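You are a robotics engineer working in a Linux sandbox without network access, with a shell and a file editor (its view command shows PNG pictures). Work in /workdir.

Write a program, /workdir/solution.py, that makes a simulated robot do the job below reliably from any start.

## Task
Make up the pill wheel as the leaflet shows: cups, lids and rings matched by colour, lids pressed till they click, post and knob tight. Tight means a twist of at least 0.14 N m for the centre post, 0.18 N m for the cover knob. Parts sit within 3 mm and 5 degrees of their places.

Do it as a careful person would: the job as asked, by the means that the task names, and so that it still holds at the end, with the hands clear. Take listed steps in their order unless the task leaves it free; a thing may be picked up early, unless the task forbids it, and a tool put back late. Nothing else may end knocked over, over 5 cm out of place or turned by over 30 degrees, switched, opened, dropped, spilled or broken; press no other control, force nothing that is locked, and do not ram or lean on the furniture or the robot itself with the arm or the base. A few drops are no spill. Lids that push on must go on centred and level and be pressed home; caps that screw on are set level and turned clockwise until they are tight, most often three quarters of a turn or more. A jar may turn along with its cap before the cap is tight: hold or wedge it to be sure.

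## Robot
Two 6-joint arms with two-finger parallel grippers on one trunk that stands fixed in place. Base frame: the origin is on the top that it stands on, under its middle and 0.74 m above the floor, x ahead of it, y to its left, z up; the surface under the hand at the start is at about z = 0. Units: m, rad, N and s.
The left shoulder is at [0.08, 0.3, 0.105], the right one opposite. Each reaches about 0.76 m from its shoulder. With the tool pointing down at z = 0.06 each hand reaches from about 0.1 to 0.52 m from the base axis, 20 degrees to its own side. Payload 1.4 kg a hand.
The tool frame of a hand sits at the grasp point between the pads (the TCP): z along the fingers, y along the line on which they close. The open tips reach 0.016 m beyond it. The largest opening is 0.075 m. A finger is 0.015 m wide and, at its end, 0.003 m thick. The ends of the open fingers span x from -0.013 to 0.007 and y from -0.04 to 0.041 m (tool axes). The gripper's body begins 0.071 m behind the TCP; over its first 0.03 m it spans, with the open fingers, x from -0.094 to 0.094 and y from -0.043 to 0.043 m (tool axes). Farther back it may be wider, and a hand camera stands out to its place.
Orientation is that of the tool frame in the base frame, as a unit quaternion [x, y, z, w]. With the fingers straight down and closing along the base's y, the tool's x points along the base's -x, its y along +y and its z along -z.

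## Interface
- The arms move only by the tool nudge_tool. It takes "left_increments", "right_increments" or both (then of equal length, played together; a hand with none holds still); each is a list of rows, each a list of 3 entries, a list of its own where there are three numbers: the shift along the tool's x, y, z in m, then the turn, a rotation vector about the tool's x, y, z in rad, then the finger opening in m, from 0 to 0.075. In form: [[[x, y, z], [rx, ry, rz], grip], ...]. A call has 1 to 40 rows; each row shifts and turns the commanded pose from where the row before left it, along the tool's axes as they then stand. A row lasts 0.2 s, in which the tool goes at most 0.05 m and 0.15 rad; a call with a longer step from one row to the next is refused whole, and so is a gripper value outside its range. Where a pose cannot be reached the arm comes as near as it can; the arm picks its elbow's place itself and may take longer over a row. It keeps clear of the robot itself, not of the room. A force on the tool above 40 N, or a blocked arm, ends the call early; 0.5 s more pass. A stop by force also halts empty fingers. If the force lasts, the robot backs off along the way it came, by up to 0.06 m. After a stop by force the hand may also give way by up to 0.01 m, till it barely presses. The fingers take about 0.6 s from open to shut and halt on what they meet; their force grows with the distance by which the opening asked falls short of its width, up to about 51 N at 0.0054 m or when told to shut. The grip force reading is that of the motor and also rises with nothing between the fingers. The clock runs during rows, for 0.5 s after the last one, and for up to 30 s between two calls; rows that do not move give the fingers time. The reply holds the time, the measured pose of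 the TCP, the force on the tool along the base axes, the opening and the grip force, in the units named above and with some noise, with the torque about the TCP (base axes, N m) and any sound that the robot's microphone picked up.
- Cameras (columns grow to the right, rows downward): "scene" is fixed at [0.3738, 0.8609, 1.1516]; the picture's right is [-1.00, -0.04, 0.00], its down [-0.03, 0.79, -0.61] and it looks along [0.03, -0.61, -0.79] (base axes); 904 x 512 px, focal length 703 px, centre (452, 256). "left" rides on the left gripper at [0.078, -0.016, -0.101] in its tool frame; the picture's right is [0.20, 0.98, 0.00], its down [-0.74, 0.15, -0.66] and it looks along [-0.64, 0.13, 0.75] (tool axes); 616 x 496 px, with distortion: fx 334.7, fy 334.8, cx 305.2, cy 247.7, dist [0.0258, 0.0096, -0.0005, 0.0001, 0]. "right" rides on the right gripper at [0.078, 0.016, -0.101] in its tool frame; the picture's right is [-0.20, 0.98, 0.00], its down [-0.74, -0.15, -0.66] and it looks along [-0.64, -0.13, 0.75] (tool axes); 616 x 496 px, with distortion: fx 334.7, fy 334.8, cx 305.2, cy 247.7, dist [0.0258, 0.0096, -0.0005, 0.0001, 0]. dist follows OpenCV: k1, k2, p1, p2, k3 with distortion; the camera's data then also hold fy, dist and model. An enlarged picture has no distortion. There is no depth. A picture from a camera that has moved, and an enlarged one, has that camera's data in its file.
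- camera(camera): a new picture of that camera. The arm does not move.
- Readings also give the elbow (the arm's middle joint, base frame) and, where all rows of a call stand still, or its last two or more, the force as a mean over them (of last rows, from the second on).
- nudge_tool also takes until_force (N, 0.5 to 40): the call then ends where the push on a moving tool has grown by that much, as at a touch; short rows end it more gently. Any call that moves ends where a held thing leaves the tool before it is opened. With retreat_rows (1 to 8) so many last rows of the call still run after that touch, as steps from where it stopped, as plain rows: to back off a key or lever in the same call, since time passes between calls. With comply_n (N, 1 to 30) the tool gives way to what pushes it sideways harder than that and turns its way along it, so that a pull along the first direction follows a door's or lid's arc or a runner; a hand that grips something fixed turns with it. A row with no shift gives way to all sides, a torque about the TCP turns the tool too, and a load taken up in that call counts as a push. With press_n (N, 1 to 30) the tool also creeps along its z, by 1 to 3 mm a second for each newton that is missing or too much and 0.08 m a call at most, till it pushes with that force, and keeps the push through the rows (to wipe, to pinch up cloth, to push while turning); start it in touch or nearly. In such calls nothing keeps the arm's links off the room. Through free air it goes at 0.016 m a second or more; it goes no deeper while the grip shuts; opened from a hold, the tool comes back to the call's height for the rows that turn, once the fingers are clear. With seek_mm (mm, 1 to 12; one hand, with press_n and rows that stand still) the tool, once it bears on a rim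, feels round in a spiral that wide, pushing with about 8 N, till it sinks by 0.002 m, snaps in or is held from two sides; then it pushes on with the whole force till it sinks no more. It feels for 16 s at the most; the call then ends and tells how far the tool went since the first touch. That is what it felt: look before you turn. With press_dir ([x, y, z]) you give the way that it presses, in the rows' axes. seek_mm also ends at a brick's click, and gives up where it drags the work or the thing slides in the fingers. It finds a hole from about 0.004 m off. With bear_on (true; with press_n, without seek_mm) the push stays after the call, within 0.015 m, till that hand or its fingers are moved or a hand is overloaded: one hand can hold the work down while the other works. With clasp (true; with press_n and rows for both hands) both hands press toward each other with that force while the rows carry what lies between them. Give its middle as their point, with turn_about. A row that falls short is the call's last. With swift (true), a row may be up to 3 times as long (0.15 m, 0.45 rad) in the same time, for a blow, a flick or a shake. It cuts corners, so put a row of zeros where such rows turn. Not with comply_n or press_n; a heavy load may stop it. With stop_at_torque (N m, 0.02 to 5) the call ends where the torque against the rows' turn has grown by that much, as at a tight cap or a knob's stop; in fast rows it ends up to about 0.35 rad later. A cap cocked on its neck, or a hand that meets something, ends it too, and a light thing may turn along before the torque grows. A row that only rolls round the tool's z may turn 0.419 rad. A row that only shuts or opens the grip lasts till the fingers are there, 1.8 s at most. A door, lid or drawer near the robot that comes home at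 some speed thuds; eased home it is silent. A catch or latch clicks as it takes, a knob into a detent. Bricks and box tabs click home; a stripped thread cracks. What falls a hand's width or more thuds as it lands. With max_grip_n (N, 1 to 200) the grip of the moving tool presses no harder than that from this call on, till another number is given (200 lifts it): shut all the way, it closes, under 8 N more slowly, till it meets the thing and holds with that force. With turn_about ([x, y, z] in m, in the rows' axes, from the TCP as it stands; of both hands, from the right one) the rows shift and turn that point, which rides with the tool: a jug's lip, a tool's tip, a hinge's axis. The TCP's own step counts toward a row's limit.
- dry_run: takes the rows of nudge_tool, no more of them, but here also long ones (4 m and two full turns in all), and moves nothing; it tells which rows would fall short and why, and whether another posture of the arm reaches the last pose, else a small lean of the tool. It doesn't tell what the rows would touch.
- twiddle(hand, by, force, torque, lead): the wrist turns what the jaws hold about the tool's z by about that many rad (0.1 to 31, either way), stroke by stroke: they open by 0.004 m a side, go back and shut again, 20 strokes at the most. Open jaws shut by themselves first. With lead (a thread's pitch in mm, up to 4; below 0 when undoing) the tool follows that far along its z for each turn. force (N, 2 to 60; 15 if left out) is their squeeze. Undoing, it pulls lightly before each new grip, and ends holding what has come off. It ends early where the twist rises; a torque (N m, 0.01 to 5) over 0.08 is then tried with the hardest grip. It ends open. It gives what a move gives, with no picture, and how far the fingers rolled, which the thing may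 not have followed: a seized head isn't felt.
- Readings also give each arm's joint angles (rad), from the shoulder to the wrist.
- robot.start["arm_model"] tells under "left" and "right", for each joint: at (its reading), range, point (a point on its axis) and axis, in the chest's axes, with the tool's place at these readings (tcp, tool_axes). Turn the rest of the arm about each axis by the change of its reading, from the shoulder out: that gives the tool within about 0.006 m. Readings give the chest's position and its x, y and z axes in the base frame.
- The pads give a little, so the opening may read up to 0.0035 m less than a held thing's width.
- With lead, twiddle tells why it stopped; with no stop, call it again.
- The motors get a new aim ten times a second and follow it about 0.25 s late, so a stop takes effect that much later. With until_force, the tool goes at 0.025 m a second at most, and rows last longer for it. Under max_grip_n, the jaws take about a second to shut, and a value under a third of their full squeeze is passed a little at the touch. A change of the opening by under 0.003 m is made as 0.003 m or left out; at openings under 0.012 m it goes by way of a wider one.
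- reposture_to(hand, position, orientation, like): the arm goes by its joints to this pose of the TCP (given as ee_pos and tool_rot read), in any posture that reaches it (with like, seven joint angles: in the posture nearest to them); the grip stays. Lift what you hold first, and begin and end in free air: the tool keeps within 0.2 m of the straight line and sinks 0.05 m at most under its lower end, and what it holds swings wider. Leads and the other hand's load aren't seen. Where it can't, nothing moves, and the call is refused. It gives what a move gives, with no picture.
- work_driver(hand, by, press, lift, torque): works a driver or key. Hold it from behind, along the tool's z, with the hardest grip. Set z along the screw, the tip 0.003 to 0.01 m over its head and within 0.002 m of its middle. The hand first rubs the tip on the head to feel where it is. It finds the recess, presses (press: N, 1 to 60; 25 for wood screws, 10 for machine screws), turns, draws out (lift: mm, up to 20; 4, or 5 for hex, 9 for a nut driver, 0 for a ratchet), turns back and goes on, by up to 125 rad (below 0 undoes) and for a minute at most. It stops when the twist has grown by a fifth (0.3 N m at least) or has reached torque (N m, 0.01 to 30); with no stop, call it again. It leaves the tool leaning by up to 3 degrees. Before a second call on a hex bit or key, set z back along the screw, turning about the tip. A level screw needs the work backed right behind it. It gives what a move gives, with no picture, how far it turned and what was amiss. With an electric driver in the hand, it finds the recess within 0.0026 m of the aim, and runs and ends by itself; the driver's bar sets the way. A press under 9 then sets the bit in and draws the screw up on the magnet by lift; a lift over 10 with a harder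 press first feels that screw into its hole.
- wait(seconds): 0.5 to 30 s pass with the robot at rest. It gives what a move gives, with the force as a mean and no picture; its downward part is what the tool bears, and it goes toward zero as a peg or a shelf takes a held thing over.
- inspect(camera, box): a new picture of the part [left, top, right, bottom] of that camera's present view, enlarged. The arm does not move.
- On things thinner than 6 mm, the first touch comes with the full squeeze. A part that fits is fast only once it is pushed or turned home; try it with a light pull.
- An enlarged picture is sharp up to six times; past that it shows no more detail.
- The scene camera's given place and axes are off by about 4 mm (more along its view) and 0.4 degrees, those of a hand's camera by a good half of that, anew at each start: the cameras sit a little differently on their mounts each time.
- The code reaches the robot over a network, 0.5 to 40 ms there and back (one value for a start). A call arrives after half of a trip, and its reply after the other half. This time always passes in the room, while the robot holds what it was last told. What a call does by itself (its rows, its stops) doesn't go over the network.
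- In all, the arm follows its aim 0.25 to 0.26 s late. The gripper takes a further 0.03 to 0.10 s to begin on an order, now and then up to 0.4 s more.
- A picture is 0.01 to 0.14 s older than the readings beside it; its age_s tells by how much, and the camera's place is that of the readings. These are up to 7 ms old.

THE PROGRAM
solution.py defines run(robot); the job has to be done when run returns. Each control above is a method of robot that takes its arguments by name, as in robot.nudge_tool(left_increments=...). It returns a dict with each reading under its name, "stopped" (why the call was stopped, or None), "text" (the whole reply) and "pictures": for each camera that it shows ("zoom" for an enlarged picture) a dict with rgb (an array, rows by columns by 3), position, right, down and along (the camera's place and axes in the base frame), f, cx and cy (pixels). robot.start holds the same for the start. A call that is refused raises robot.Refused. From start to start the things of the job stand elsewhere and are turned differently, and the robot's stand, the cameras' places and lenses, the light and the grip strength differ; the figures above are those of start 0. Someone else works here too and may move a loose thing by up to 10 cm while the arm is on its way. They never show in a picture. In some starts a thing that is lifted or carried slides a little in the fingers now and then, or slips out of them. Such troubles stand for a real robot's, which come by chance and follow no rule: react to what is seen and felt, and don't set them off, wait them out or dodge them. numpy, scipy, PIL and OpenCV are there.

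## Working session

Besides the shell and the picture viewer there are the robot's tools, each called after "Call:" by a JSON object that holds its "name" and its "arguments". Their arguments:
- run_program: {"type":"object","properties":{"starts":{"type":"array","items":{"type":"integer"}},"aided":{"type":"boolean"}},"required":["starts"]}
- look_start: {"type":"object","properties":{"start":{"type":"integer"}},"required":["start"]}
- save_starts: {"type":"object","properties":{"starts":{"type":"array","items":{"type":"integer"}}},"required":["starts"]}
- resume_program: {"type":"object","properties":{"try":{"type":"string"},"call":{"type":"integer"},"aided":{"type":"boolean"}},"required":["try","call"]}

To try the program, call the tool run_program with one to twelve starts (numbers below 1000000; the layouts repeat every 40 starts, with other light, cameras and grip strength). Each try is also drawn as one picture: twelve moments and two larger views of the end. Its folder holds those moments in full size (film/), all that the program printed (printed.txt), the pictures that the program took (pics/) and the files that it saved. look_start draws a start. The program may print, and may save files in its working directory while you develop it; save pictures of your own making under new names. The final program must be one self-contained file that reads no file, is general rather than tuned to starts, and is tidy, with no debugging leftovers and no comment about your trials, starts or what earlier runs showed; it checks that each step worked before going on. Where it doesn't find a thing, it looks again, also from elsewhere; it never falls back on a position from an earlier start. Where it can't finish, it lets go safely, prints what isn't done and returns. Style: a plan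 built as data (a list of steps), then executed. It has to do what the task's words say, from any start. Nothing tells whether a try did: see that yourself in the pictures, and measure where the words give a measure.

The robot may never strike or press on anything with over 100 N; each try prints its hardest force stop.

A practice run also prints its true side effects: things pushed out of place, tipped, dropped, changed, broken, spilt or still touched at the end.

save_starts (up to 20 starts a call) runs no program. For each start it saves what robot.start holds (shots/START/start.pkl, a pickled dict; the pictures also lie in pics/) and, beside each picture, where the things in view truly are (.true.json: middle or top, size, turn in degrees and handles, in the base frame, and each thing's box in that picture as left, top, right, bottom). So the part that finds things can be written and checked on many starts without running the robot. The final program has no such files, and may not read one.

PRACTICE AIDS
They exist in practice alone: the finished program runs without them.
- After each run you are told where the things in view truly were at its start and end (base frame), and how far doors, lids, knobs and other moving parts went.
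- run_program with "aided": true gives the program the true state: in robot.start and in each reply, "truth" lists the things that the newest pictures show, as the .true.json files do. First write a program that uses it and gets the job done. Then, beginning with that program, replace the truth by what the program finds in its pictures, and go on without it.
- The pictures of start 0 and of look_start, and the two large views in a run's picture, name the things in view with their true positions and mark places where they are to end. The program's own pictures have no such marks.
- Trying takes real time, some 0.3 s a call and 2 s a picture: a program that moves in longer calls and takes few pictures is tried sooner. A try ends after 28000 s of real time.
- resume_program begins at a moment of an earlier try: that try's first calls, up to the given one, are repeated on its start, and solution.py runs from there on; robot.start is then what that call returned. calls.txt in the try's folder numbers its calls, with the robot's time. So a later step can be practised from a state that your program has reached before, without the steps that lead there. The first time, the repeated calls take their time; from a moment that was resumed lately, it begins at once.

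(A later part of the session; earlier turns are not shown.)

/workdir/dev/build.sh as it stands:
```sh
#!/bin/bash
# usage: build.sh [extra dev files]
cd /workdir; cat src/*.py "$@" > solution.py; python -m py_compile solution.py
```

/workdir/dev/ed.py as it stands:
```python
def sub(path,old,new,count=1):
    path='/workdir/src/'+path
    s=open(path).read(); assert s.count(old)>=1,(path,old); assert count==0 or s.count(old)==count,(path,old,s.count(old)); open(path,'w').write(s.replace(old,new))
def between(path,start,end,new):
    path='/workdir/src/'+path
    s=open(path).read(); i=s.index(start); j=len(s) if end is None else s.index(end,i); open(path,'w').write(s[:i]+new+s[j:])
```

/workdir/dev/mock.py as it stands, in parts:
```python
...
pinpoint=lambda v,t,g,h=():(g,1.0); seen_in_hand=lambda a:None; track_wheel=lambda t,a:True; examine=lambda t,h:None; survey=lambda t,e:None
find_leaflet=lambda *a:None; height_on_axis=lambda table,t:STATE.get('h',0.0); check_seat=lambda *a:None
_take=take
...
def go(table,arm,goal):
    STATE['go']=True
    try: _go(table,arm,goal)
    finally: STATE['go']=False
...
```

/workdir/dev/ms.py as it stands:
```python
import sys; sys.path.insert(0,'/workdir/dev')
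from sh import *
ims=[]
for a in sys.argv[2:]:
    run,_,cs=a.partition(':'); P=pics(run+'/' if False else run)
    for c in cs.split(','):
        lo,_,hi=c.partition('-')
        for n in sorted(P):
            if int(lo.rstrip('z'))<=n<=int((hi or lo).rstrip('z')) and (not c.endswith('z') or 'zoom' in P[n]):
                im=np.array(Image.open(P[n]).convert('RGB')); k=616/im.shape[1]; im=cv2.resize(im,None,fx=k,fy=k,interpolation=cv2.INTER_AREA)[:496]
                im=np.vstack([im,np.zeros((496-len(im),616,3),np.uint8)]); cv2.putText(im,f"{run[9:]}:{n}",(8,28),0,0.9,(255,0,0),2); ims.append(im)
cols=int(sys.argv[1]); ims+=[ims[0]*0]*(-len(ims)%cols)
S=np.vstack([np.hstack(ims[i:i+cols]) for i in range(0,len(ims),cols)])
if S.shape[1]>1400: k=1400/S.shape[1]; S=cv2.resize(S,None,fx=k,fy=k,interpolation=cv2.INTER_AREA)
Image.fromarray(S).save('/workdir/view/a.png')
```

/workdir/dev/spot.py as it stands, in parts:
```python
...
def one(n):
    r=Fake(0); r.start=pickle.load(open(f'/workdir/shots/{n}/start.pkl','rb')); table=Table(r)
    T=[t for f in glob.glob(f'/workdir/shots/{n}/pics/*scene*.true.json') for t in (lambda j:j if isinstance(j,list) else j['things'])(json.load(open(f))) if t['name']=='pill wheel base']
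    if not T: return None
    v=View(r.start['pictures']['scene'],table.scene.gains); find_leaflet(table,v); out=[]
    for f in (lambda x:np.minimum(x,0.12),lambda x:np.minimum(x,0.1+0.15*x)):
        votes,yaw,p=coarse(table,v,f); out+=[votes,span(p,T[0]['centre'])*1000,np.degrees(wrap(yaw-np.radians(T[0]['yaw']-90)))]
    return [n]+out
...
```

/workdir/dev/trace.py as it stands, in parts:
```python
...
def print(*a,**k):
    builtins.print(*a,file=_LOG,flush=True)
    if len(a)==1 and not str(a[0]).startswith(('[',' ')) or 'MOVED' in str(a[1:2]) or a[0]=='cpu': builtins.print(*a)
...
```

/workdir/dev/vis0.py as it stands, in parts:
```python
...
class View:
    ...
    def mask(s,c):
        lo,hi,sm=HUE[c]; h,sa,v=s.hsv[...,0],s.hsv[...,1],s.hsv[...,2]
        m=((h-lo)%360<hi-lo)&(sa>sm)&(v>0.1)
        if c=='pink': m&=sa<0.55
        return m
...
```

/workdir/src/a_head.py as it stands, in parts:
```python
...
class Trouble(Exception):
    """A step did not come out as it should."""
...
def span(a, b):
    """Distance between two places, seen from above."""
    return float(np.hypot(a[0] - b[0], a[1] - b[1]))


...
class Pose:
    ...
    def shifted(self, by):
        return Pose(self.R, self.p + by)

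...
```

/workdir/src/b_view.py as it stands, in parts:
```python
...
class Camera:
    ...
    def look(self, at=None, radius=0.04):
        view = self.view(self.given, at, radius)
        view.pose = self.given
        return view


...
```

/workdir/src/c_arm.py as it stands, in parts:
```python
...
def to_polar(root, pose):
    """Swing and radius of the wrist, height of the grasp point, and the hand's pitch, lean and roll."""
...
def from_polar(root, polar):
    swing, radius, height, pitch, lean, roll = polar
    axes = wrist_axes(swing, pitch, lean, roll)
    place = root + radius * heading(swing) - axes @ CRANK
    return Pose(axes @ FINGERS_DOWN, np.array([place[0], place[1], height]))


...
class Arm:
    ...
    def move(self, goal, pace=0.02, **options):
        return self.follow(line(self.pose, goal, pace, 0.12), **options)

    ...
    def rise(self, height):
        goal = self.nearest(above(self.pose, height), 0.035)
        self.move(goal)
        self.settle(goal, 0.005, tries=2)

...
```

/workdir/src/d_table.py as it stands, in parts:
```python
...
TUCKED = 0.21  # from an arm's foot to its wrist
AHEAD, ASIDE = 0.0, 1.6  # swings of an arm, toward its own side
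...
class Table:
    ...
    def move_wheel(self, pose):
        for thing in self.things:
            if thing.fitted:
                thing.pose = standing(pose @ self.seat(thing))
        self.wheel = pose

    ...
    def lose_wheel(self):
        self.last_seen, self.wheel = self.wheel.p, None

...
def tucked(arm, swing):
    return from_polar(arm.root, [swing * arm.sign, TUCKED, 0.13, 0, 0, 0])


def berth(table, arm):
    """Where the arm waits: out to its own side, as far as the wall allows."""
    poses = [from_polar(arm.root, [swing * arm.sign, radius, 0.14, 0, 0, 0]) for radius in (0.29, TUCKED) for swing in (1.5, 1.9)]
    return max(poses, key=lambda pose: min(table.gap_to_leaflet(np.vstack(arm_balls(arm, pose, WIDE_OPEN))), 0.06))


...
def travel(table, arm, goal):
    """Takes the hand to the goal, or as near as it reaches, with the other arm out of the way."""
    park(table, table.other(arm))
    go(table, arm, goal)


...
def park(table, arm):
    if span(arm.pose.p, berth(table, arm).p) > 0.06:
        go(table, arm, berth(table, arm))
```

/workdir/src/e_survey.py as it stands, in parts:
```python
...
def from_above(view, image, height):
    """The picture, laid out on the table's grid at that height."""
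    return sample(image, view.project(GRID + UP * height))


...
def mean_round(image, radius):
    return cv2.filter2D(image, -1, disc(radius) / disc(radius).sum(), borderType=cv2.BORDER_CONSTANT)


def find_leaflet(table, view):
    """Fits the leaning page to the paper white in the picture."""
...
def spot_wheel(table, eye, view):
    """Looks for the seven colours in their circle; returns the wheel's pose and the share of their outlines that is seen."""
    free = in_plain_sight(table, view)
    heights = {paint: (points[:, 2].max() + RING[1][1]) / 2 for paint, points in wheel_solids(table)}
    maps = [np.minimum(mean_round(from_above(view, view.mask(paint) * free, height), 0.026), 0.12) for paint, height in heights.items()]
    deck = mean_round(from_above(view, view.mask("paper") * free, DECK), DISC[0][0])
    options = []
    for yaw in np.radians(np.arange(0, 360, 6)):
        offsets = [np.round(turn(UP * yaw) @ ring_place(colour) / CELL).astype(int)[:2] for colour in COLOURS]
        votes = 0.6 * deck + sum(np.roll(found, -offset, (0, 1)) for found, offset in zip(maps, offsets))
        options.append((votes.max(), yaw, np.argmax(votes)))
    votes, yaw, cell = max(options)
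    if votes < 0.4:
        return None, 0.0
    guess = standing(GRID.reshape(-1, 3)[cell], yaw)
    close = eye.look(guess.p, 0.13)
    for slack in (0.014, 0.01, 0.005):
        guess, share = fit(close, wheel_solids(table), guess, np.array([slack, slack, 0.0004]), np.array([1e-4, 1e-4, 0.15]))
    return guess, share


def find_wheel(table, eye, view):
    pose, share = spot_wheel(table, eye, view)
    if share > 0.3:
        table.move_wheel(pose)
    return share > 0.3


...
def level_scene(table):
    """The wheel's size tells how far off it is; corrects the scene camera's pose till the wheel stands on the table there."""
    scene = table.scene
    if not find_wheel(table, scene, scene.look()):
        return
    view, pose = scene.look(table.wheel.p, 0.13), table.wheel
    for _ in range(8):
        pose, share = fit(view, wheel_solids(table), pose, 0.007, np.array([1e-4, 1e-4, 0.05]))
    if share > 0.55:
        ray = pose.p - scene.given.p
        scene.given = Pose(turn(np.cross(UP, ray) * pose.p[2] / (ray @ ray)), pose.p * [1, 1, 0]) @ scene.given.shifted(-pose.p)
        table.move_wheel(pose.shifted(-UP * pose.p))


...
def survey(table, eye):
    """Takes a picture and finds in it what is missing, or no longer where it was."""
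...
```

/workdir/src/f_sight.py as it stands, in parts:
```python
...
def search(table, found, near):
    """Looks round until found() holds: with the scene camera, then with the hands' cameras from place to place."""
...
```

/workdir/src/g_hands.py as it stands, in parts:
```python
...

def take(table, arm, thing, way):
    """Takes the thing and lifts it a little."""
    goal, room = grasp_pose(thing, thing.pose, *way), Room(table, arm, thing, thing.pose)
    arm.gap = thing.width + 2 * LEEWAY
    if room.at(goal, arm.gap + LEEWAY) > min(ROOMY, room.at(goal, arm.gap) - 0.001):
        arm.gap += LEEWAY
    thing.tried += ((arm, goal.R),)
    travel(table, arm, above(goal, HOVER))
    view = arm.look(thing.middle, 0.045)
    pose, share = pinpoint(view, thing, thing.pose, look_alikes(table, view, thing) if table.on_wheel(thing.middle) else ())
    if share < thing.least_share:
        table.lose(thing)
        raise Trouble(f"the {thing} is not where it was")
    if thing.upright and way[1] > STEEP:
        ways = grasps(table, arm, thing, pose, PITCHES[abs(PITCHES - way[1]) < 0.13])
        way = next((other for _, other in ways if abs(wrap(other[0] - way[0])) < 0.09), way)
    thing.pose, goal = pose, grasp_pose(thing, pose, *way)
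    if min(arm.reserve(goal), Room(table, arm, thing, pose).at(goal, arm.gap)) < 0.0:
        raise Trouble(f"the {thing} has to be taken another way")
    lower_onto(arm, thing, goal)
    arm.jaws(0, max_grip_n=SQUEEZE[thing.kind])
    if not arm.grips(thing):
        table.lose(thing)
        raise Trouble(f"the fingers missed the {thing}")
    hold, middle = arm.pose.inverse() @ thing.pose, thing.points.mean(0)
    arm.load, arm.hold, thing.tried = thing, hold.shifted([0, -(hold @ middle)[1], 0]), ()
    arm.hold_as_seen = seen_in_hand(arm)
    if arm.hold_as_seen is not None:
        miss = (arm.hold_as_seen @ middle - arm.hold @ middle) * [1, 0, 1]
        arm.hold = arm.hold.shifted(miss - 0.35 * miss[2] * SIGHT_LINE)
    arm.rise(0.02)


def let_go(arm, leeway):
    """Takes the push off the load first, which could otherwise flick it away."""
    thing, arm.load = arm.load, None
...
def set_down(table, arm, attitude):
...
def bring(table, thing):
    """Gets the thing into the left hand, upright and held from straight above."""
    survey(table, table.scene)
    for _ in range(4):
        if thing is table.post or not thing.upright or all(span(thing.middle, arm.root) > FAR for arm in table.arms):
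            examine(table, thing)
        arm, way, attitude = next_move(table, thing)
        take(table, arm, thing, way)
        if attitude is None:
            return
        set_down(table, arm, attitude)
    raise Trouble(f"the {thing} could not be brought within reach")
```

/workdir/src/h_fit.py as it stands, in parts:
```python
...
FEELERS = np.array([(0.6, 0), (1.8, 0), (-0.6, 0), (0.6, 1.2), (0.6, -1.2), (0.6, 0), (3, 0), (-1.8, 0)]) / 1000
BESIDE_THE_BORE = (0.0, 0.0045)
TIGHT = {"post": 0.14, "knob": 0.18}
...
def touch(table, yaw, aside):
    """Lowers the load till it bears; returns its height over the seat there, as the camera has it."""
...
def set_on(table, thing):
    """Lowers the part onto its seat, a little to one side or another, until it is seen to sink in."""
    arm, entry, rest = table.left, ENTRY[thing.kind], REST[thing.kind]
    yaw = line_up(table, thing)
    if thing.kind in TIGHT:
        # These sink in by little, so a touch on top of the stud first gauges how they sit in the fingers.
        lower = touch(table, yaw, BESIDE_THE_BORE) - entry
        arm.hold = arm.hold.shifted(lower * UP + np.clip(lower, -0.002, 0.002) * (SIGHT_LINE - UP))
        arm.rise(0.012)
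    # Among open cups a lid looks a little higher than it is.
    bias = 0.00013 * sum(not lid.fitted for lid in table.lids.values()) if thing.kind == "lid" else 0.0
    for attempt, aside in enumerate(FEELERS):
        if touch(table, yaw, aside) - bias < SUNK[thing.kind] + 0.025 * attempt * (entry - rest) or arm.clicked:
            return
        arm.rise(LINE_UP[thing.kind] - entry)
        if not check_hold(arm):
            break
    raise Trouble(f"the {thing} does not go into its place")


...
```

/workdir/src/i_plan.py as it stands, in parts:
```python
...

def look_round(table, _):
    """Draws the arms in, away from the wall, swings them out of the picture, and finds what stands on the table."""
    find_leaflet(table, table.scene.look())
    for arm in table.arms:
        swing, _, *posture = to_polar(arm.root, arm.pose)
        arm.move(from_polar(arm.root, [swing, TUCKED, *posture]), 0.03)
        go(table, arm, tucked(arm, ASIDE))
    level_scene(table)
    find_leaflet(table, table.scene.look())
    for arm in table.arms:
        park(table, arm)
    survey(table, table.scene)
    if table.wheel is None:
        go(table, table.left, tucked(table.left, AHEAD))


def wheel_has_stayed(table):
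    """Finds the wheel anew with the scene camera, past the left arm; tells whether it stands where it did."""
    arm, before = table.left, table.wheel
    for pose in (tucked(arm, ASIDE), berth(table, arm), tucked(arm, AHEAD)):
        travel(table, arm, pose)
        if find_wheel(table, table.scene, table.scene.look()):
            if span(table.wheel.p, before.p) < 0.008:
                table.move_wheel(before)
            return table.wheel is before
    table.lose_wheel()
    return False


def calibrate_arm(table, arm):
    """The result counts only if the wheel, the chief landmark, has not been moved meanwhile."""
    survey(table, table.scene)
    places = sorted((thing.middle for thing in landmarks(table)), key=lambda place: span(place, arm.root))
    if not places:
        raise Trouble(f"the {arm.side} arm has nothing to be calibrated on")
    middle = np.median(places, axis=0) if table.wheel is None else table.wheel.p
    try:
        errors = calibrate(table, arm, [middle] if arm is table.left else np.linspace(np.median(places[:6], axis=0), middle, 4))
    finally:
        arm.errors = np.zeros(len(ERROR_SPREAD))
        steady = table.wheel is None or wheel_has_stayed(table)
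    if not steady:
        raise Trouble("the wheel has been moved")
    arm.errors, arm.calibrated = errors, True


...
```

```bash
cd /workdir && sed -i 's/0.1+0.15\*x/0.11+0.06*x/' dev/spot.py && python dev/spot.py && python - <<'E'
import sys
sys.path.insert(0,'dev')
from ed import *
sub('e_survey.py','''    maps = [np.minimum(mean_round(from_above(view, view.mask(paint) * free, height), 0.026), 0.12) for paint, height in heights.items()]
''','''    maps = [mean_round(from_above(view, view.mask(paint) * free, height), 0.026) for paint, height in heights.items()]
    maps = [np.minimum(found, 0.11 + 0.06 * found) for found in maps]  # a solid patch counts little more than a ring
''')
sub('e_survey.py','''    scene = table.scene
    if not find_wheel(table, scene, scene.look()):
        return
''','''    scene = table.scene
''')
between('i_plan.py','def look_round','def calibrate_arm','''def sight_wheel(table):
    """Finds the wheel with the scene camera, swinging the left arm out of its way; tells whether that worked."""
    arm = table.left
    for pose in (tucked(arm, ASIDE), berth(table, arm), tucked(arm, AHEAD)):
        travel(table, arm, pose)
        if find_wheel(table, table.scene, table.scene.look()):
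            return True
    return False


def look_round(table, _):
    """Draws the arms in, away from the wall, swings them out of the picture, and finds what stands on the table."""
    find_leaflet(table, table.scene.look())
    for arm in table.arms:
        swing, _, *posture = to_polar(arm.root, arm.pose)
        arm.move(from_polar(arm.root, [swing, TUCKED, *posture]), 0.03)
        go(table, arm, tucked(arm, ASIDE))
    view = table.scene.look()
    find_leaflet(table, view)
    if sight_wheel(table):
        level_scene(table)
        view.pose = table.scene.given
        find_leaflet(table, view)
    survey(table, table.scene)
    park(table, table.left)


def wheel_has_stayed(table):
    before = table.wheel
    if not sight_wheel(table):
        table.lose_wheel()
    elif span(table.wheel.p, before.p) < 0.008:
        table.move_wheel(before)
    return table.wheel is before


''')
sub('g_hands.py','''    """Takes the thing and lifts it a little."""''','''    """Takes the thing and lifts it a little; tells whether, seen from close by, it could be taken that way."""''')
sub('g_hands.py','''        raise Trouble(f"the {thing} has to be taken another way")
''','''        return False
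''')
sub('g_hands.py','''    arm.rise(0.02)


def let_go''','''    arm.rise(0.02)
    return True


def let_go''')
sub('g_hands.py','''    for _ in range(4):
        if thing is table.post''','''    for _ in range(6):
        if thing is table.post''')
sub('g_hands.py','''        take(table, arm, thing, way)
        if attitude is None:
            return
        set_down(table, arm, attitude)
''','''        if take(table, arm, thing, way):
            if attitude is None:
                return
            set_down(table, arm, attitude)
''')
sub('h_fit.py','''    for attempt, aside in enumerate(FEELERS):
''','''    for attempt, aside in enumerate(FEELERS):
        if thing.kind == "lid" and attempt == 3:
            bias = np.clip(touch(table, yaw, BESIDE_THE_SEAT) - entry, bias, 0.003)
            arm.rise(0.012)
''')
sub('h_fit.py','BESIDE_THE_BORE','BESIDE_THE_SEAT',0)
sub('h_fit.py','''    # Among open cups a lid looks a little higher than it is.
''','''    # Among open cups a lid looks higher than it is. If it seems not to sink, a touch on the rim gauges by how much.
''')
E
sed -n '/^def set_on/,/^def place/p' src/h_fit.py; grep -n "_take(table" dev/mock.py
```

```text
120
near 105 good 82 pos [ 8.54 14.82 30.59] yaw [ 3. 13. 27.]
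near 105 good 98 pos [ 8.06 14.39 38.47] yaw [2. 3. 7.]
[]
def set_on(table, thing):
    """Lowers the part onto its seat, a little to one side or another, until it is seen to sink in."""
    arm, entry, rest = table.left, ENTRY[thing.kind], REST[thing.kind]
    yaw = line_up(table, thing)
    if thing.kind in TIGHT:
        # These sink in by little, so a touch on top of the stud first gauges how they sit in the fingers.
        lower = touch(table, yaw, BESIDE_THE_SEAT) - entry
        arm.hold = arm.hold.shifted(lower * UP + np.clip(lower, -0.002, 0.002) * (SIGHT_LINE - UP))
        arm.rise(0.012)
    # Among open cups a lid looks higher than it is. If it seems not to sink, a touch on the rim gauges by how much.
    bias = 0.00013 * sum(not lid.fitted for lid in table.lids.values()) if thing.kind == "lid" else 0.0
    for attempt, aside in enumerate(FEELERS):
        if thing.kind == "lid" and attempt == 3:
            bias = np.clip(touch(table, yaw, BESIDE_THE_SEAT) - entry, bias, 0.003)
            arm.rise(0.012)
        if touch(table, yaw, aside) - bias < SUNK[thing.kind] + 0.025 * attempt * (entry - rest) or arm.clicked:
            return
        arm.rise(LINE_UP[thing.kind] - entry)
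        if not check_hold(arm):
            break
    raise Trouble(f"the {thing} does not go into its place")


def place(table, thing):
34:    LOG.append(f"{thing.paint[:3]}{thing.kind[:3]}:{arm.side[0]}{np.degrees(way[1]):.0f}/{r.at(g,thing.width+2*LEEWAY)*1000:.0f}"); _take(table,arm,thing,way)
```

```bash
cd /workdir && sed -i 's/; _take(table,arm,thing,way)/; return _take(table,arm,thing,way)/; s/^find_leaflet=lambda \*a:None;/find_leaflet=level_scene=glance_at_wheel=lambda *a:None; find_wheel=lambda *a:False;/' dev/mock.py && cat > dev/x_shift.py <<'E'
_sight=sightings; _cnt=[0]
def sightings(view,table):
    _cnt[0]+=1
    if _cnt[0]==4 and table.wheel is not None: table.wheel=table.wheel.shifted(np.array([0.04,0.03,0]))
    return _sight(view,table)
E
timeout 500 python dev/mock.py none 0 5 23 34; dev/build.sh dev/aid.py dev/trace.py dev/x_shift.py
```

```text
 0 ok   r=0.39 takes=27 rows=2466 dry=133 clear=10 tilt=16 lim=0 50s grepos:l48/16 clecov:l60/18 
 5 ok   r=0.37 takes=25 rows=2077 dry=122 clear=10 tilt=9 lim=0 37s grecup:l46/27 yelcup:l53/27 clecov:l68/18 
23 ok   r=0.33 takes=25 rows=2156 dry=122 clear=10 tilt=10 lim=0 37s grecup:l46/27 clecov:l60/18 
34 ok   r=0.26 takes=25 rows=2466 dry=129 clear=10 tilt=6 lim=0 25s grepos:l45/7 
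```

Call:
{"name": "run_program", "arguments": {"starts": [5034,5023,3217,2013], "aided": true}}

```text
start 5034: the program ran to its end; ended at 1663 s after 1346 calls; force stops 0; side effects: none; picture: runs/065_start5034/film.png
truly, at the start (base frame, m): pill wheel base middle [0.267, 0.142, 0.013], turned 177.0 degrees; red pill cup middle [0.468, 0.311, 0.014], turned 109.0 degrees; orange pill cup middle [0.179, 0.334, 0.014], turned -178.0 degrees; yellow pill cup middle [0.474, 0.478, 0.014], turned 142.0 degrees; green pill cup middle [0.388, 0.567, 0.014], turned -57.0 degrees; blue pill cup middle [0.302, 0.323, 0.014], turned 176.0 degrees; purple pill cup middle [0.283, 0.384, 0.014], turned -153.0 degrees; pink pill cup middle [0.346, 0.384, 0.014], turned 2.0 degrees; clear cover middle [0.655, 0.354, 0.029], turned -103.0 degrees; red cup lid middle [0.405, -0.103, 0.006], turned -120.0 degrees; orange cup lid middle [0.363, -0.168, 0.006], turned -140.0 degrees; yellow cup lid middle [0.339, -0.077, 0.006], turned 142.0 degrees; green cup lid middle [0.46, -0.268, 0.006], turned -34.0 degrees; pink cup lid middle [0.482, 0.013, 0.006], turned 103.0 degrees; centre post middle [0.449, 0.094, 0.013], turned -88.0 degrees; cover knob middle [0.487, -0.048, 0.009], turned -147.0 degrees
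truly, at the end (base frame, m): pill wheel base middle [0.269, 0.143, 0.013], turned 174.0 degrees; red pill cup middle [0.275, 0.201, 0.028], turned 83.0 degrees; orange pill cup middle [0.317, 0.174, 0.028], turned 103.0 degrees; yellow pill cup middle [0.324, 0.124, 0.028], turned 74.0 degrees; green pill cup middle [0.289, 0.088, 0.028], turned -147.0 degrees; purple pill cup middle [0.212, 0.136, 0.028], turned 127.0 degrees; pink pill cup middle [0.228, 0.183, 0.028], turned -57.0 degrees; clear cover middle [0.269, 0.143, 0.045], turned -151.0 degrees; red cup lid middle [0.275, 0.201, 0.042], turned -29.0 degrees; orange cup lid middle [0.317, 0.174, 0.042], turned -95.0 degrees; yellow cup lid middle [0.324, 0.124, 0.042], turned 113.0 degrees; green cup lid middle [0.289, 0.088, 0.042], turned 16.0 degrees; blue cup lid middle [0.239, 0.093, 0.042], turned -171.0 degrees; purple cup lid middle [0.212, 0.136, 0.042], turned 65.0 degrees; pink cup lid middle [0.228, 0.183, 0.042], turned -5.0 degrees; centre post middle [0.269, 0.143, 0.048], turned 3.0 degrees
calibrate the left arm: the wheel has been moved
[ 550  648.7s]    MOVED red pill cup [0.468, 0.311, 0.014] [0.409, 0.31, 0.014] 109.0 110.0 0
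put the red cup in its ring: the red cup is not where it was
[ 552  655.2s]    MOVED red pill cup [0.408, 0.31, 0.014] [0.386, 0.31, 0.014] 110.0 111.0 0
The pill wheel is made up.
cpu 143 calls 1346 time 1662.8

start 5023: the program ran to its end; ended at 1564 s after 1252 calls; force stops 0; side effects: none; picture: runs/065_start5023/film.png
truly, at the start (base frame, m): pill wheel base middle [0.344, 0.129, 0.013], turned -132.0 degrees; red pill cup middle [0.542, 0.122, 0.014], turned 61.0 degrees; orange pill cup middle [0.487, 0.218, 0.014], turned 89.0 degrees; yellow pill cup middle [0.668, 0.344, 0.014], turned -75.0 degrees; green pill cup middle [0.678, 0.444, 0.014], turned 34.0 degrees; blue pill cup middle [0.402, 0.343, 0.014], turned 58.0 degrees; purple pill cup middle [0.554, 0.312, 0.014], turned -69.0 degrees; pink pill cup middle [0.36, 0.399, 0.014], turned -11.0 degrees; clear cover middle [0.746, 0.156, 0.029], turned -94.0 degrees; red cup lid middle [0.144, -0.057, 0.006], turned 152.0 degrees; orange cup lid middle [0.214, -0.076, 0.006], turned -105.0 degrees; yellow cup lid middle [0.199, 0.007, 0.006], turned -137.0 degrees; green cup lid middle [0.205, -0.213, 0.006], turned 91.0 degrees; blue cup lid middle [0.1, -0.172, 0.006], turned -14.0 degrees; purple cup lid middle [0.142, 0.072, 0.006], turned 167.0 degrees; pink cup lid middle [0.295, -0.042, 0.006], turned -40.0 degrees
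truly, at the end (base frame, m): pill wheel base middle [0.347, 0.13, 0.013], turned -138.0 degrees; red pill cup middle [0.308, 0.173, 0.028], turned 99.0 degrees; orange pill cup middle [0.356, 0.188, 0.028], turned 77.0 degrees; yellow pill cup middle [0.397, 0.159, 0.028], turned -106.0 degrees; green pill cup middle [0.4, 0.108, 0.028], turned -20.0 degrees; blue pill cup middle [0.363, 0.075, 0.028], turned 2.0 degrees; purple pill cup middle [0.313, 0.083, 0.028], turned -2.0 degrees; pink pill cup middle [0.289, 0.127, 0.028], turned -103.0 degrees; clear cover middle [0.346, 0.129, 0.045], turned -65.0 degrees; red cup lid middle [0.308, 0.173, 0.042], turned -170.0 degrees; orange cup lid middle [0.356, 0.188, 0.042], turned -68.0 degrees; yellow cup lid middle [0.397, 0.159, 0.042], turned -98.0 degrees; green cup lid middle [0.4, 0.108, 0.042], turned 168.0 degrees; blue cup lid middle [0.363, 0.075, 0.042], turned -86.0 degrees; purple cup lid middle [0.313, 0.083, 0.042], turned -165.0 degrees; pink cup lid middle [0.289, 0.127, 0.042], turned -52.0 degrees
calibrate the left arm: the wheel has been moved
The pill wheel is made up.
cpu 152 calls 1252 time 1564.2

start 3217: the program ran to its end; ended at 1653 s after 1371 calls; force stops 0; side effects: none; picture: runs/065_start3217/film.png
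truly, at the start (base frame, m): pill wheel base middle [0.299, 0.16, 0.013], turned -131.0 degrees; red pill cup middle [0.524, 0.077, 0.014], turned 113.0 degrees; orange pill cup middle [0.523, 0.299, 0.014], turned 157.0 degrees; yellow pill cup middle [0.645, 0.344, 0.014], turned 37.0 degrees; green pill cup middle [0.735, 0.333, 0.014], turned 137.0 degrees; blue pill cup middle [0.394, 0.273, 0.014], turned 152.0 degrees; purple pill cup middle [0.611, 0.23, 0.014], turned 69.0 degrees; pink pill cup middle [0.575, 0.171, 0.014], turned -81.0 degrees; clear cover middle [0.74, 0.109, 0.029], turned -7.0 degrees; red cup lid middle [0.173, -0.019, 0.006], turned 129.0 degrees; orange cup lid middle [0.304, -0.07, 0.006], turned -160.0 degrees; yellow cup lid middle [0.209, 0.028, 0.006], turned -45.0 degrees; green cup lid middle [0.24, -0.139, 0.006], turned -34.0 degrees; blue cup lid middle [0.06, 0.066, 0.006], turned 33.0 degrees; purple cup lid middle [0.1, -0.002, 0.006], turned 56.0 degrees; pink cup lid middle [0.259, -0.026, 0.006], turned 62.0 degrees
truly, at the end (base frame, m): pill wheel base middle [0.297, 0.161, 0.013], turned -129.0 degrees; red pill cup middle [0.252, 0.197, 0.028], turned -170.0 degrees; orange pill cup middle [0.298, 0.218, 0.028], turned 88.0 degrees; yellow pill cup middle [0.343, 0.196, 0.028], turned -21.0 degrees; green pill cup middle [0.353, 0.147, 0.028], turned 78.0 degrees; blue pill cup middle [0.321, 0.108, 0.028], turned 125.0 degrees; purple pill cup middle [0.271, 0.108, 0.028], turned 11.0 degrees; pink pill cup middle [0.24, 0.148, 0.028], turned -110.0 degrees; clear cover middle [0.296, 0.16, 0.045], turned -102.0 degrees; red cup lid middle [0.252, 0.197, 0.042], turned 161.0 degrees; orange cup lid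 middle [0.298, 0.218, 0.042], turned -119.0 degrees; yellow cup lid middle [0.343, 0.196, 0.042], turned 47.0 degrees; green cup lid middle [0.353, 0.147, 0.042], turned -64.0 degrees; blue cup lid middle [0.321, 0.108, 0.042], turned 24.0 degrees; purple cup lid middle [0.271, 0.108, 0.042], turned -100.0 degrees; pink cup lid middle [0.24, 0.148, 0.042], turned 63.0 degrees
[ 430  511.4s]    MOVED red pill cup [0.524, 0.077, 0.014] [0.455, 0.103, 0.014] 113.0 117.0 0
put the red cup in its ring: the red cup is not where it was
set the red lid on: the red lid has slid in the fingers
The pill wheel is made up.
cpu 171 calls 1371 time 1652.5

start 2013: the program ran to its end; ended at 1463 s after 1222 calls; force stops 0; side effects: none; picture: runs/065_start2013/film.png
truly, at the start (base frame, m): pill wheel base middle [0.351, 0.221, 0.013], turned 45.0 degrees; red pill cup middle [0.482, 0.122, 0.014], turned -146.0 degrees; orange pill cup middle [0.549, 0.227, 0.014], turned -77.0 degrees; yellow pill cup middle [0.612, 0.344, 0.014], turned 177.0 degrees; green pill cup middle [0.632, 0.487, 0.014], turned 72.0 degrees; blue pill cup middle [0.421, 0.355, 0.014], turned -176.0 degrees; purple pill cup middle [0.513, 0.326, 0.014], turned -40.0 degrees; pink pill cup middle [0.502, 0.509, 0.014], turned -36.0 degrees; clear cover middle [0.754, 0.163, 0.029], turned -117.0 degrees; red cup lid middle [0.137, -0.054, 0.006], turned 115.0 degrees; orange cup lid middle [0.239, -0.025, 0.006], turned -168.0 degrees; yellow cup lid middle [0.261, 0.062, 0.006], turned 19.0 degrees; green cup lid middle [0.183, -0.117, 0.006], turned -104.0 degrees; blue cup lid middle [0.187, -0.242, 0.006], turned -13.0 degrees; purple cup lid middle [0.127, 0.141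, 0.006], turned 64.0 degrees; pink cup lid middle [0.381, -0.016, 0.006], turned -148.0 degrees
truly, at the end (base frame, m): pill wheel base middle [0.359, 0.22, 0.013], turned 41.0 degrees; red pill cup middle [0.397, 0.176, 0.028], turned -94.0 degrees; orange pill cup middle [0.349, 0.163, 0.028], turned 25.0 degrees; yellow pill cup middle [0.308, 0.193, 0.028], turned 117.0 degrees; green pill cup middle [0.306, 0.243, 0.028], turned 103.0 degrees; blue pill cup middle [0.345, 0.276, 0.028], turned 177.0 degrees; purple pill cup middle [0.394, 0.266, 0.028], turned -20.0 degrees; pink pill cup middle [0.418, 0.222, 0.028], turned 15.0 degrees; clear cover middle [0.359, 0.219, 0.045], turned -56.0 degrees; red cup lid middle [0.397, 0.176, 0.042], turned 176.0 degrees; orange cup lid middle [0.349, 0.163, 0.042], turned -127.0 degrees; yellow cup lid middle [0.308, 0.193, 0.042], turned 21.0 degrees; green cup lid middle [0.306, 0.243, 0.042], turned -45.0 degrees; blue cup lid middle [0.345, 0.276, 0.042], turned 118.0 degrees; purple cup lid middle [0.394, 0.266, 0.042], turned 96.0 degrees; pink cup lid middle [0.418, 0.222, 0.042], turned -117.0 degrees
calibrate the left arm: the wheel has been moved
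[ 267  293.6s]    MOVED purple cup lid [0.127, 0.141, 0.006] [0.177, 0.172, 0.006] 64.0 67.0 0
[ 268  294.5s]    MOVED purple cup lid [0.177, 0.172, 0.006] [0.209, 0.192, 0.006] 67.0 73.0 0
The pill wheel is made up.
cpu 156 calls 1222 time 1462.8
```

```bash
cd /workdir && for s in 5034 5023 3217 2013; do echo == $s; grep -h "wheel \(None\|(array\)\|calibrate left\|  -> \[" runs/065_start$s/trace.txt | cut -c1-190; grep -h "touch.* lid" runs/065_start$s/trace.txt | awk '{printf "%s ", $NF}'; echo; grep -h "pin " runs/065_start$s/trace.txt | python -c "
import sys,re,numpy as np
print([int(np.linalg.norm([float(x) for x in re.search(r'shift \[(.*?)\]',l).group(1).split()])) for l in sys.stdin])"; done; python dev/ms.py 2 065_start3217:8-24
```

```text
== 5034
[  45   44.2s]   -> wheel (array([271.82, 138.16,   0.  ]), 87) ([0.267, 0.142, 0.013], 87.0) leaflet (array([587.4, -53. ,   0. ]), 180)
[  51   44.2s] calibrate left [array([0.27, 0.14, 0.  ])]
[  88   83.7s]   -> [ -59.97  214.99 -571.15  517.41  -80.45  116.08   59.14   25.62 -121.66  -21.42 -155.86   54.98 -350.1    -7.81    3.5   -28.09] [-0.2   1.28  1.9 ]
[ 108  101.4s] calibrate left [array([0.27, 0.14, 0.  ])]
[ 145  137.8s]   -> [-11.8   -7.4   -5.72  51.26  24.94  89.55  15.34   0.78  -4.03   3.01   1.66  14.24   3.04   0.02  -3.93  -1.12] [0.04 1.29 2.3 ]
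[ 208  197.1s]   -> [ -8.97  -9.55  -7.99  -3.49 -16.36   4.39  -1.16  -0.37  -1.96 -11.47   1.19  17.16  11.31  -0.8   -2.     2.  ] [ 0.2   2.42 -0.59]
2.12] 2.22] 1.75] 4.21] 0.64] ] 2.07] ] 
[2, 0, 4, 1, 4, 2, 0, 5, 5, 3, 1, 10, 2, 2, 3, 10, 3, 6, 3, 4, 2, 17, 2, 2, 1]
== 5023
[  38   50.1s]   -> wheel (array([344.86, 139.09,   0.  ]), 138) ([0.344, 0.129, 0.013], -222.0) leaflet (array([450. , -90.5,   0. ]), 136)
[  39   50.1s] calibrate left [array([0.34, 0.14, 0.  ])]
[  76   85.1s]   -> [  -5.44  135.25 -410.06  220.27   -1.98   -4.13  -24.56   39.12  -55.43   35.24   -3.26  169.48  -17.65    8.78   -0.92   29.82] [ 1.98 -2.09 -1.4 ]
[  81   92.5s] calibrate left [array([0.34, 0.14, 0.  ])]
[ 122  129.0s]   -> [ -4.48  -3.97 -11.22   0.19  19.9  -39.8   -2.51   8.87  -2.41  10.74   0.78   8.24   9.71  -0.74  -5.39  -0.62] [ 1.96 -2.17 -1.27]
[ 170  178.1s]   -> [  3.63 -15.13 -24.22  64.58 -33.35 -15.16   7.06   7.22  -7.48 -19.04   7.54  10.39  14.05   1.57  -5.33 -13.39] [ 2.31 -1.08 -0.4 ]
2.48] 3.35] ] 1.57] 0.92] 1.32] 1.91] 
[1, 3, 0, 3, 3, 2, 4, 3, 1, 5, 2, 5, 2, 2, 2, 3, 1, 1, 4, 2, 3, 2, 2, 0]
== 3217
[  41   40.6s]   -> wheel None ([0.299, 0.16, 0.013], -221.0) leaflet (array([ 410., -100.,    0.]), 137)
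[  43   40.6s] calibrate left [array([0.39, 0.06, 0.01])]
[  84   74.8s]   -> [  0.67  -6.37   1.12   6.13  39.58  29.33 -19.33   2.78  -4.67   6.22  -4.24  -7.76   9.48  -3.11  -6.11  -1.07] [-0.37 -3.7   2.25]
[ 130  121.3s]   -> [  2.35   5.56 -14.29  -8.98 -10.64  -2.55 -20.48   6.97  -3.66  -3.44  -0.4    3.36   6.91  -0.54  -9.03   0.08] [ 4.27  0.88 -0.35]
2.37] 3.55] 2.39] 3.97] 2.57] 1.25] ] -0.31] 
[1, 1, 1, 3, 0, 0, 6, 1, 7, 1, 7, 1, 11, 2, 5, 3, 3, 4, 1, 2, 0, 0, 1, 3, 7, 4, 1]
== 2013
[  36   31.4s]   -> wheel (array([353.94, 219.33,   0.  ]), -45) ([0.351, 0.221, 0.013], -45.0) leaflet (array([ 412.4, -178. ,    0. ]), 147)
[  41   31.4s] calibrate left [array([0.35, 0.22, 0.  ])]
[  82   71.5s]   -> [-16.48 -10.45  -2.92  57.56  25.92 -30.69  15.2   -2.3   -6.08  -3.67   0.1   -2.07   0.78  -3.18  -5.77   1.32] [-0.96 -2.34  1.19]
[  91   80.0s] calibrate left [array([0.35, 0.22, 0.  ])]
[ 132  121.6s]   -> [-14.16  -4.35 -15.17  61.46  22.96 -34.31  12.78  -0.86  -6.06  -1.89   5.36   5.73   6.45  -4.6   -6.03   2.32] [-1.05 -2.39  1.06]
[ 184  176.0s]   -> [-35.36  19.63 -25.44 -21.03  -2.   -16.93 -20.33   5.49   4.1   -6.19  10.73   8.73  16.18   2.04  -0.58 -31.12] [ 3.74  1.46 -4.87]
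2.31] 2.83] 2.18] 2.03] 0.95] ] -0.16] 
[1, 1, 0, 4, 7, 8, 4, 6, 5, 1, 2, 2, 2, 10, 13, 7, 14, 6, 15, 7, 5, 2, 5]
```

View /workdir/view/a.png

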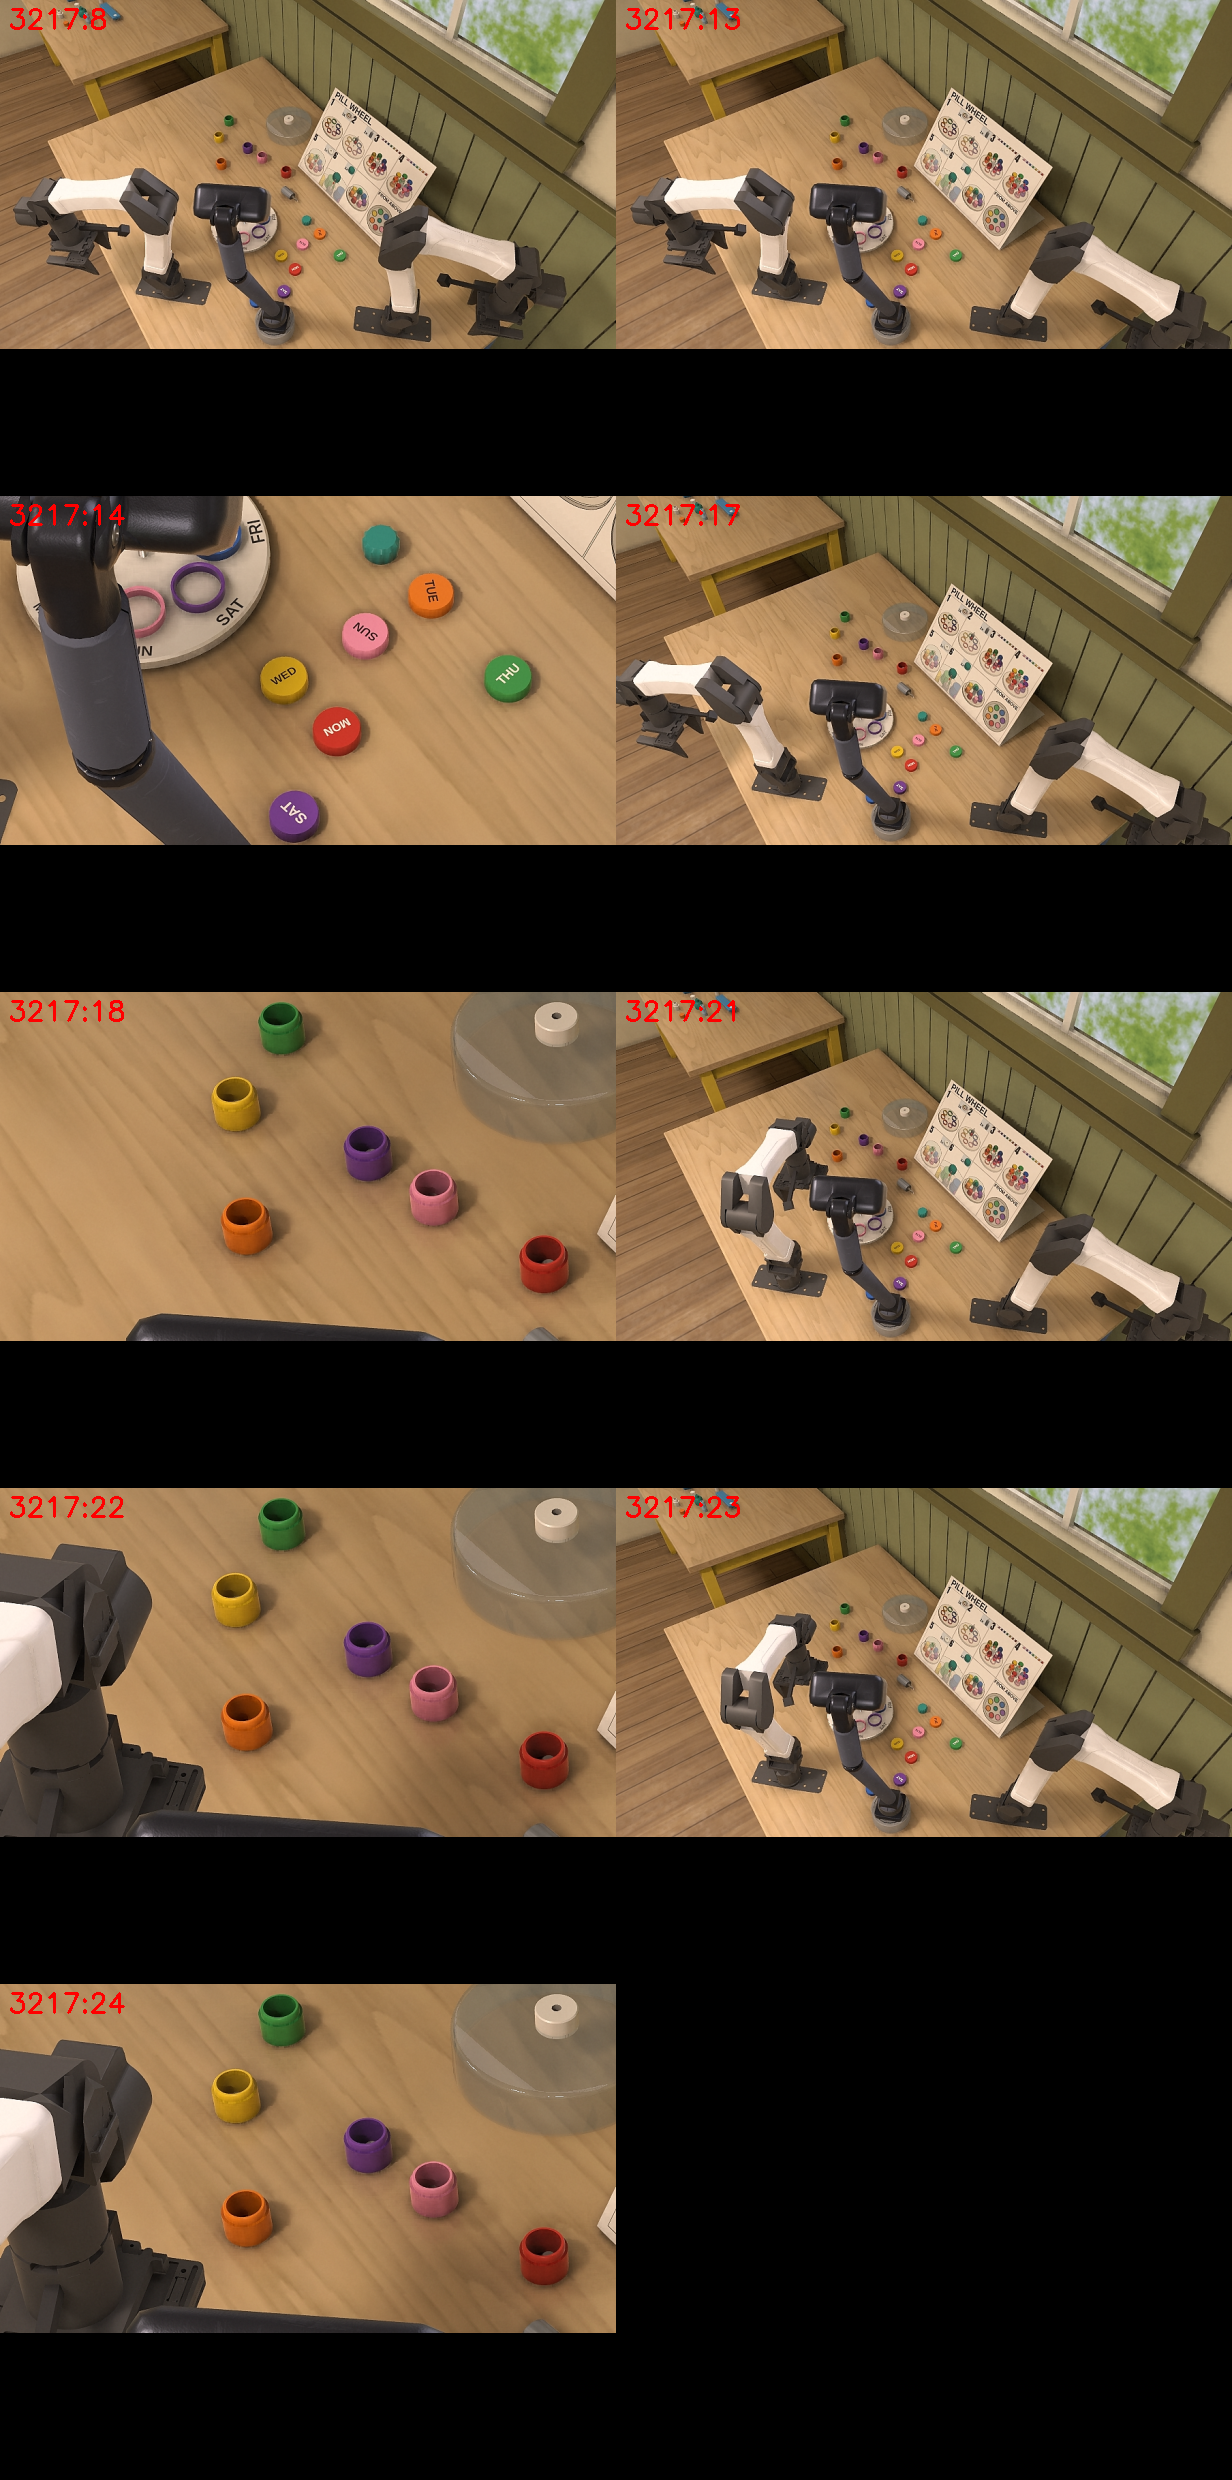

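```bash
cd /workdir && python - <<'E'
import glob,numpy as np
np.set_printoptions(precision=1,suppress=True,linewidth=170)
S=np.array([0.02] * 3 + [0.05] * 3 + [0.015] * 3 + [0.008] * 2 + [0.02] * 2 + [0.004] * 3)
R=[];N=[]
for f in sorted(glob.glob('runs/0[3-6]*/ck_post.txt')):
    st=eval(open(f).read())
    for a,s in zip(st['arms'],'LR'):
        if len(a['errors'])==16: R.append(np.array(a['errors'])/S); N.append(f.split('/')[1]+s)
R=np.array(R); print(len(R)); print(abs(R).max(0)); print(R.std(0))
for i in np.argsort(-abs(R).max(1))[:6]: print(N[i],R[i],np.linalg.norm(R[i]).round(1))
E
sed -n '/calibrate right/,/find_all/p' runs/065_start2013/trace.txt | cut -c1-150; sed -n 2,20p runs/065_start2013/trace.txt | cut -c1-100
```

```text
154
[ 1.8  2.3  3.3  2.8  1.6  2.4  2.3  1.9  1.3  4.2  2.6  1.7  1.2  1.8  3.4 10.8]
[0.6 0.4 0.7 0.8 0.6 0.8 0.9 0.5 0.3 1.3 0.6 0.3 0.3 0.6 0.8 1.6]
049_start3214R [  0.3  -0.2  -2.9   1.2  -0.4  -0.2   1.1   0.2  -1.2  -0.3  -0.9   0.3   0.2   0.3  -2.2 -10.8] 11.6
065_start2013R [-1.8  1.  -1.3 -0.4 -0.  -0.3 -1.4  0.4  0.3 -0.8  1.3  0.4  0.8  0.5 -0.1 -7.8] 8.5
049_start3204R [-1.4  0.2 -0.2  1.2  1.1  0.2  0.7 -0.2 -0.2 -1.6  0.1  0.3  0.5  1.1 -2.4 -5.2] 6.5
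060_start4060R [-0.5  0.1 -0.8  0.7  0.3  0.3  0.   0.1 -0.3 -1.6 -0.2  0.3  0.4  0.2 -0.7 -5.2] 5.6
039_start2020R [-0.9 -0.   0.5  0.2  0.2  0.6  0.6  0.3  0.1 -1.3  0.4  1.1  0.2  0.4 -1.3 -4.8] 5.5
047_start3123R [ 0.   1.2 -0.3 -0.7  0.1  0.8 -0.7 -0.   0.  -0.2 -1.9  0.4  0.5  0.7 -1.4 -4.7] 5.6
[ 141  130.0s] calibrate right [[ 0.21 -0.03  0.01]
 [ 0.26  0.05  0.01]
 [ 0.31  0.14  0.  ]
 [ 0.35  0.22  0.  ]]
[ 148  149.2s]    -> scatter 0.76 11
[ 152  151.6s]    -> scatter 0.88 11
[ 156  153.9s]    -> scatter 1.09 5
[ 160  156.7s]    -> scatter 1.27 5
[ 164  160.6s]    -> scatter 1.08 11
[ 168  164.6s]    -> scatter 1.29 10
[ 172  167.4s]    -> scatter 1.04 8
[ 176  169.8s]    -> scatter 1.26 3
[ 180  172.2s]    -> scatter 1.25 8
[ 184  176.0s]    -> scatter 1.27 11
[ 184  176.0s]   -> [-35.36  19.63 -25.44 -21.03  -2.   -16.93 -20.33   5.49   4.1   -6.19  10.73   8.73  16.18   2.04  -0.58 -31.12] [ 3.74  1.46 -4.
[ 190  186.4s] find_all None
[  36   31.4s]   -> wheel (array([353.94, 219.33,   0.  ]), -45) ([0.351, 0.221, 0.013], -45.0) leaf
       post: [384.22  57.83  15.5 ] truth None
       red cup: off [ 5.39 -9.26 -3.44] tilt 0/0
       orange cup: off [0.35 6.23 2.62] tilt 0/0
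       yellow cup: off [1.09 3.43 2.26] tilt 0/0
       green cup: off [1.73 1.54 1.63] tilt 0/0
       blue cup: off [ 3.93 -4.11 -1.59] tilt 0/0
       purple cup: off [ 4.93 -5.88 -2.13] tilt 0/0
       pink cup: off [ 4.28 -2.4  -1.06] tilt 0/0
       red lid: off [ 2.99 13.53  3.12] tilt 0/0
       orange lid: off [1.74 5.53 0.88] tilt 0/0
       yellow lid: off [1.52 9.94 2.87] tilt 0/0
       green lid: off [ 1.71 13.9   3.04] tilt 0/0
       blue lid: off [ 1.63 16.38  3.11] tilt 0/0
       purple lid: off [2.2  7.24 1.62] tilt 0/0
       pink lid: off [1.75 5.01 1.27] tilt 0/0
       cover: off [ 12.07 -13.02  -3.44] tilt 0/0
       knob: [357.53 -77.57   0.87] truth None
[  41   31.4s] calibrate left [array([0.35, 0.22, 0.  ])]
```

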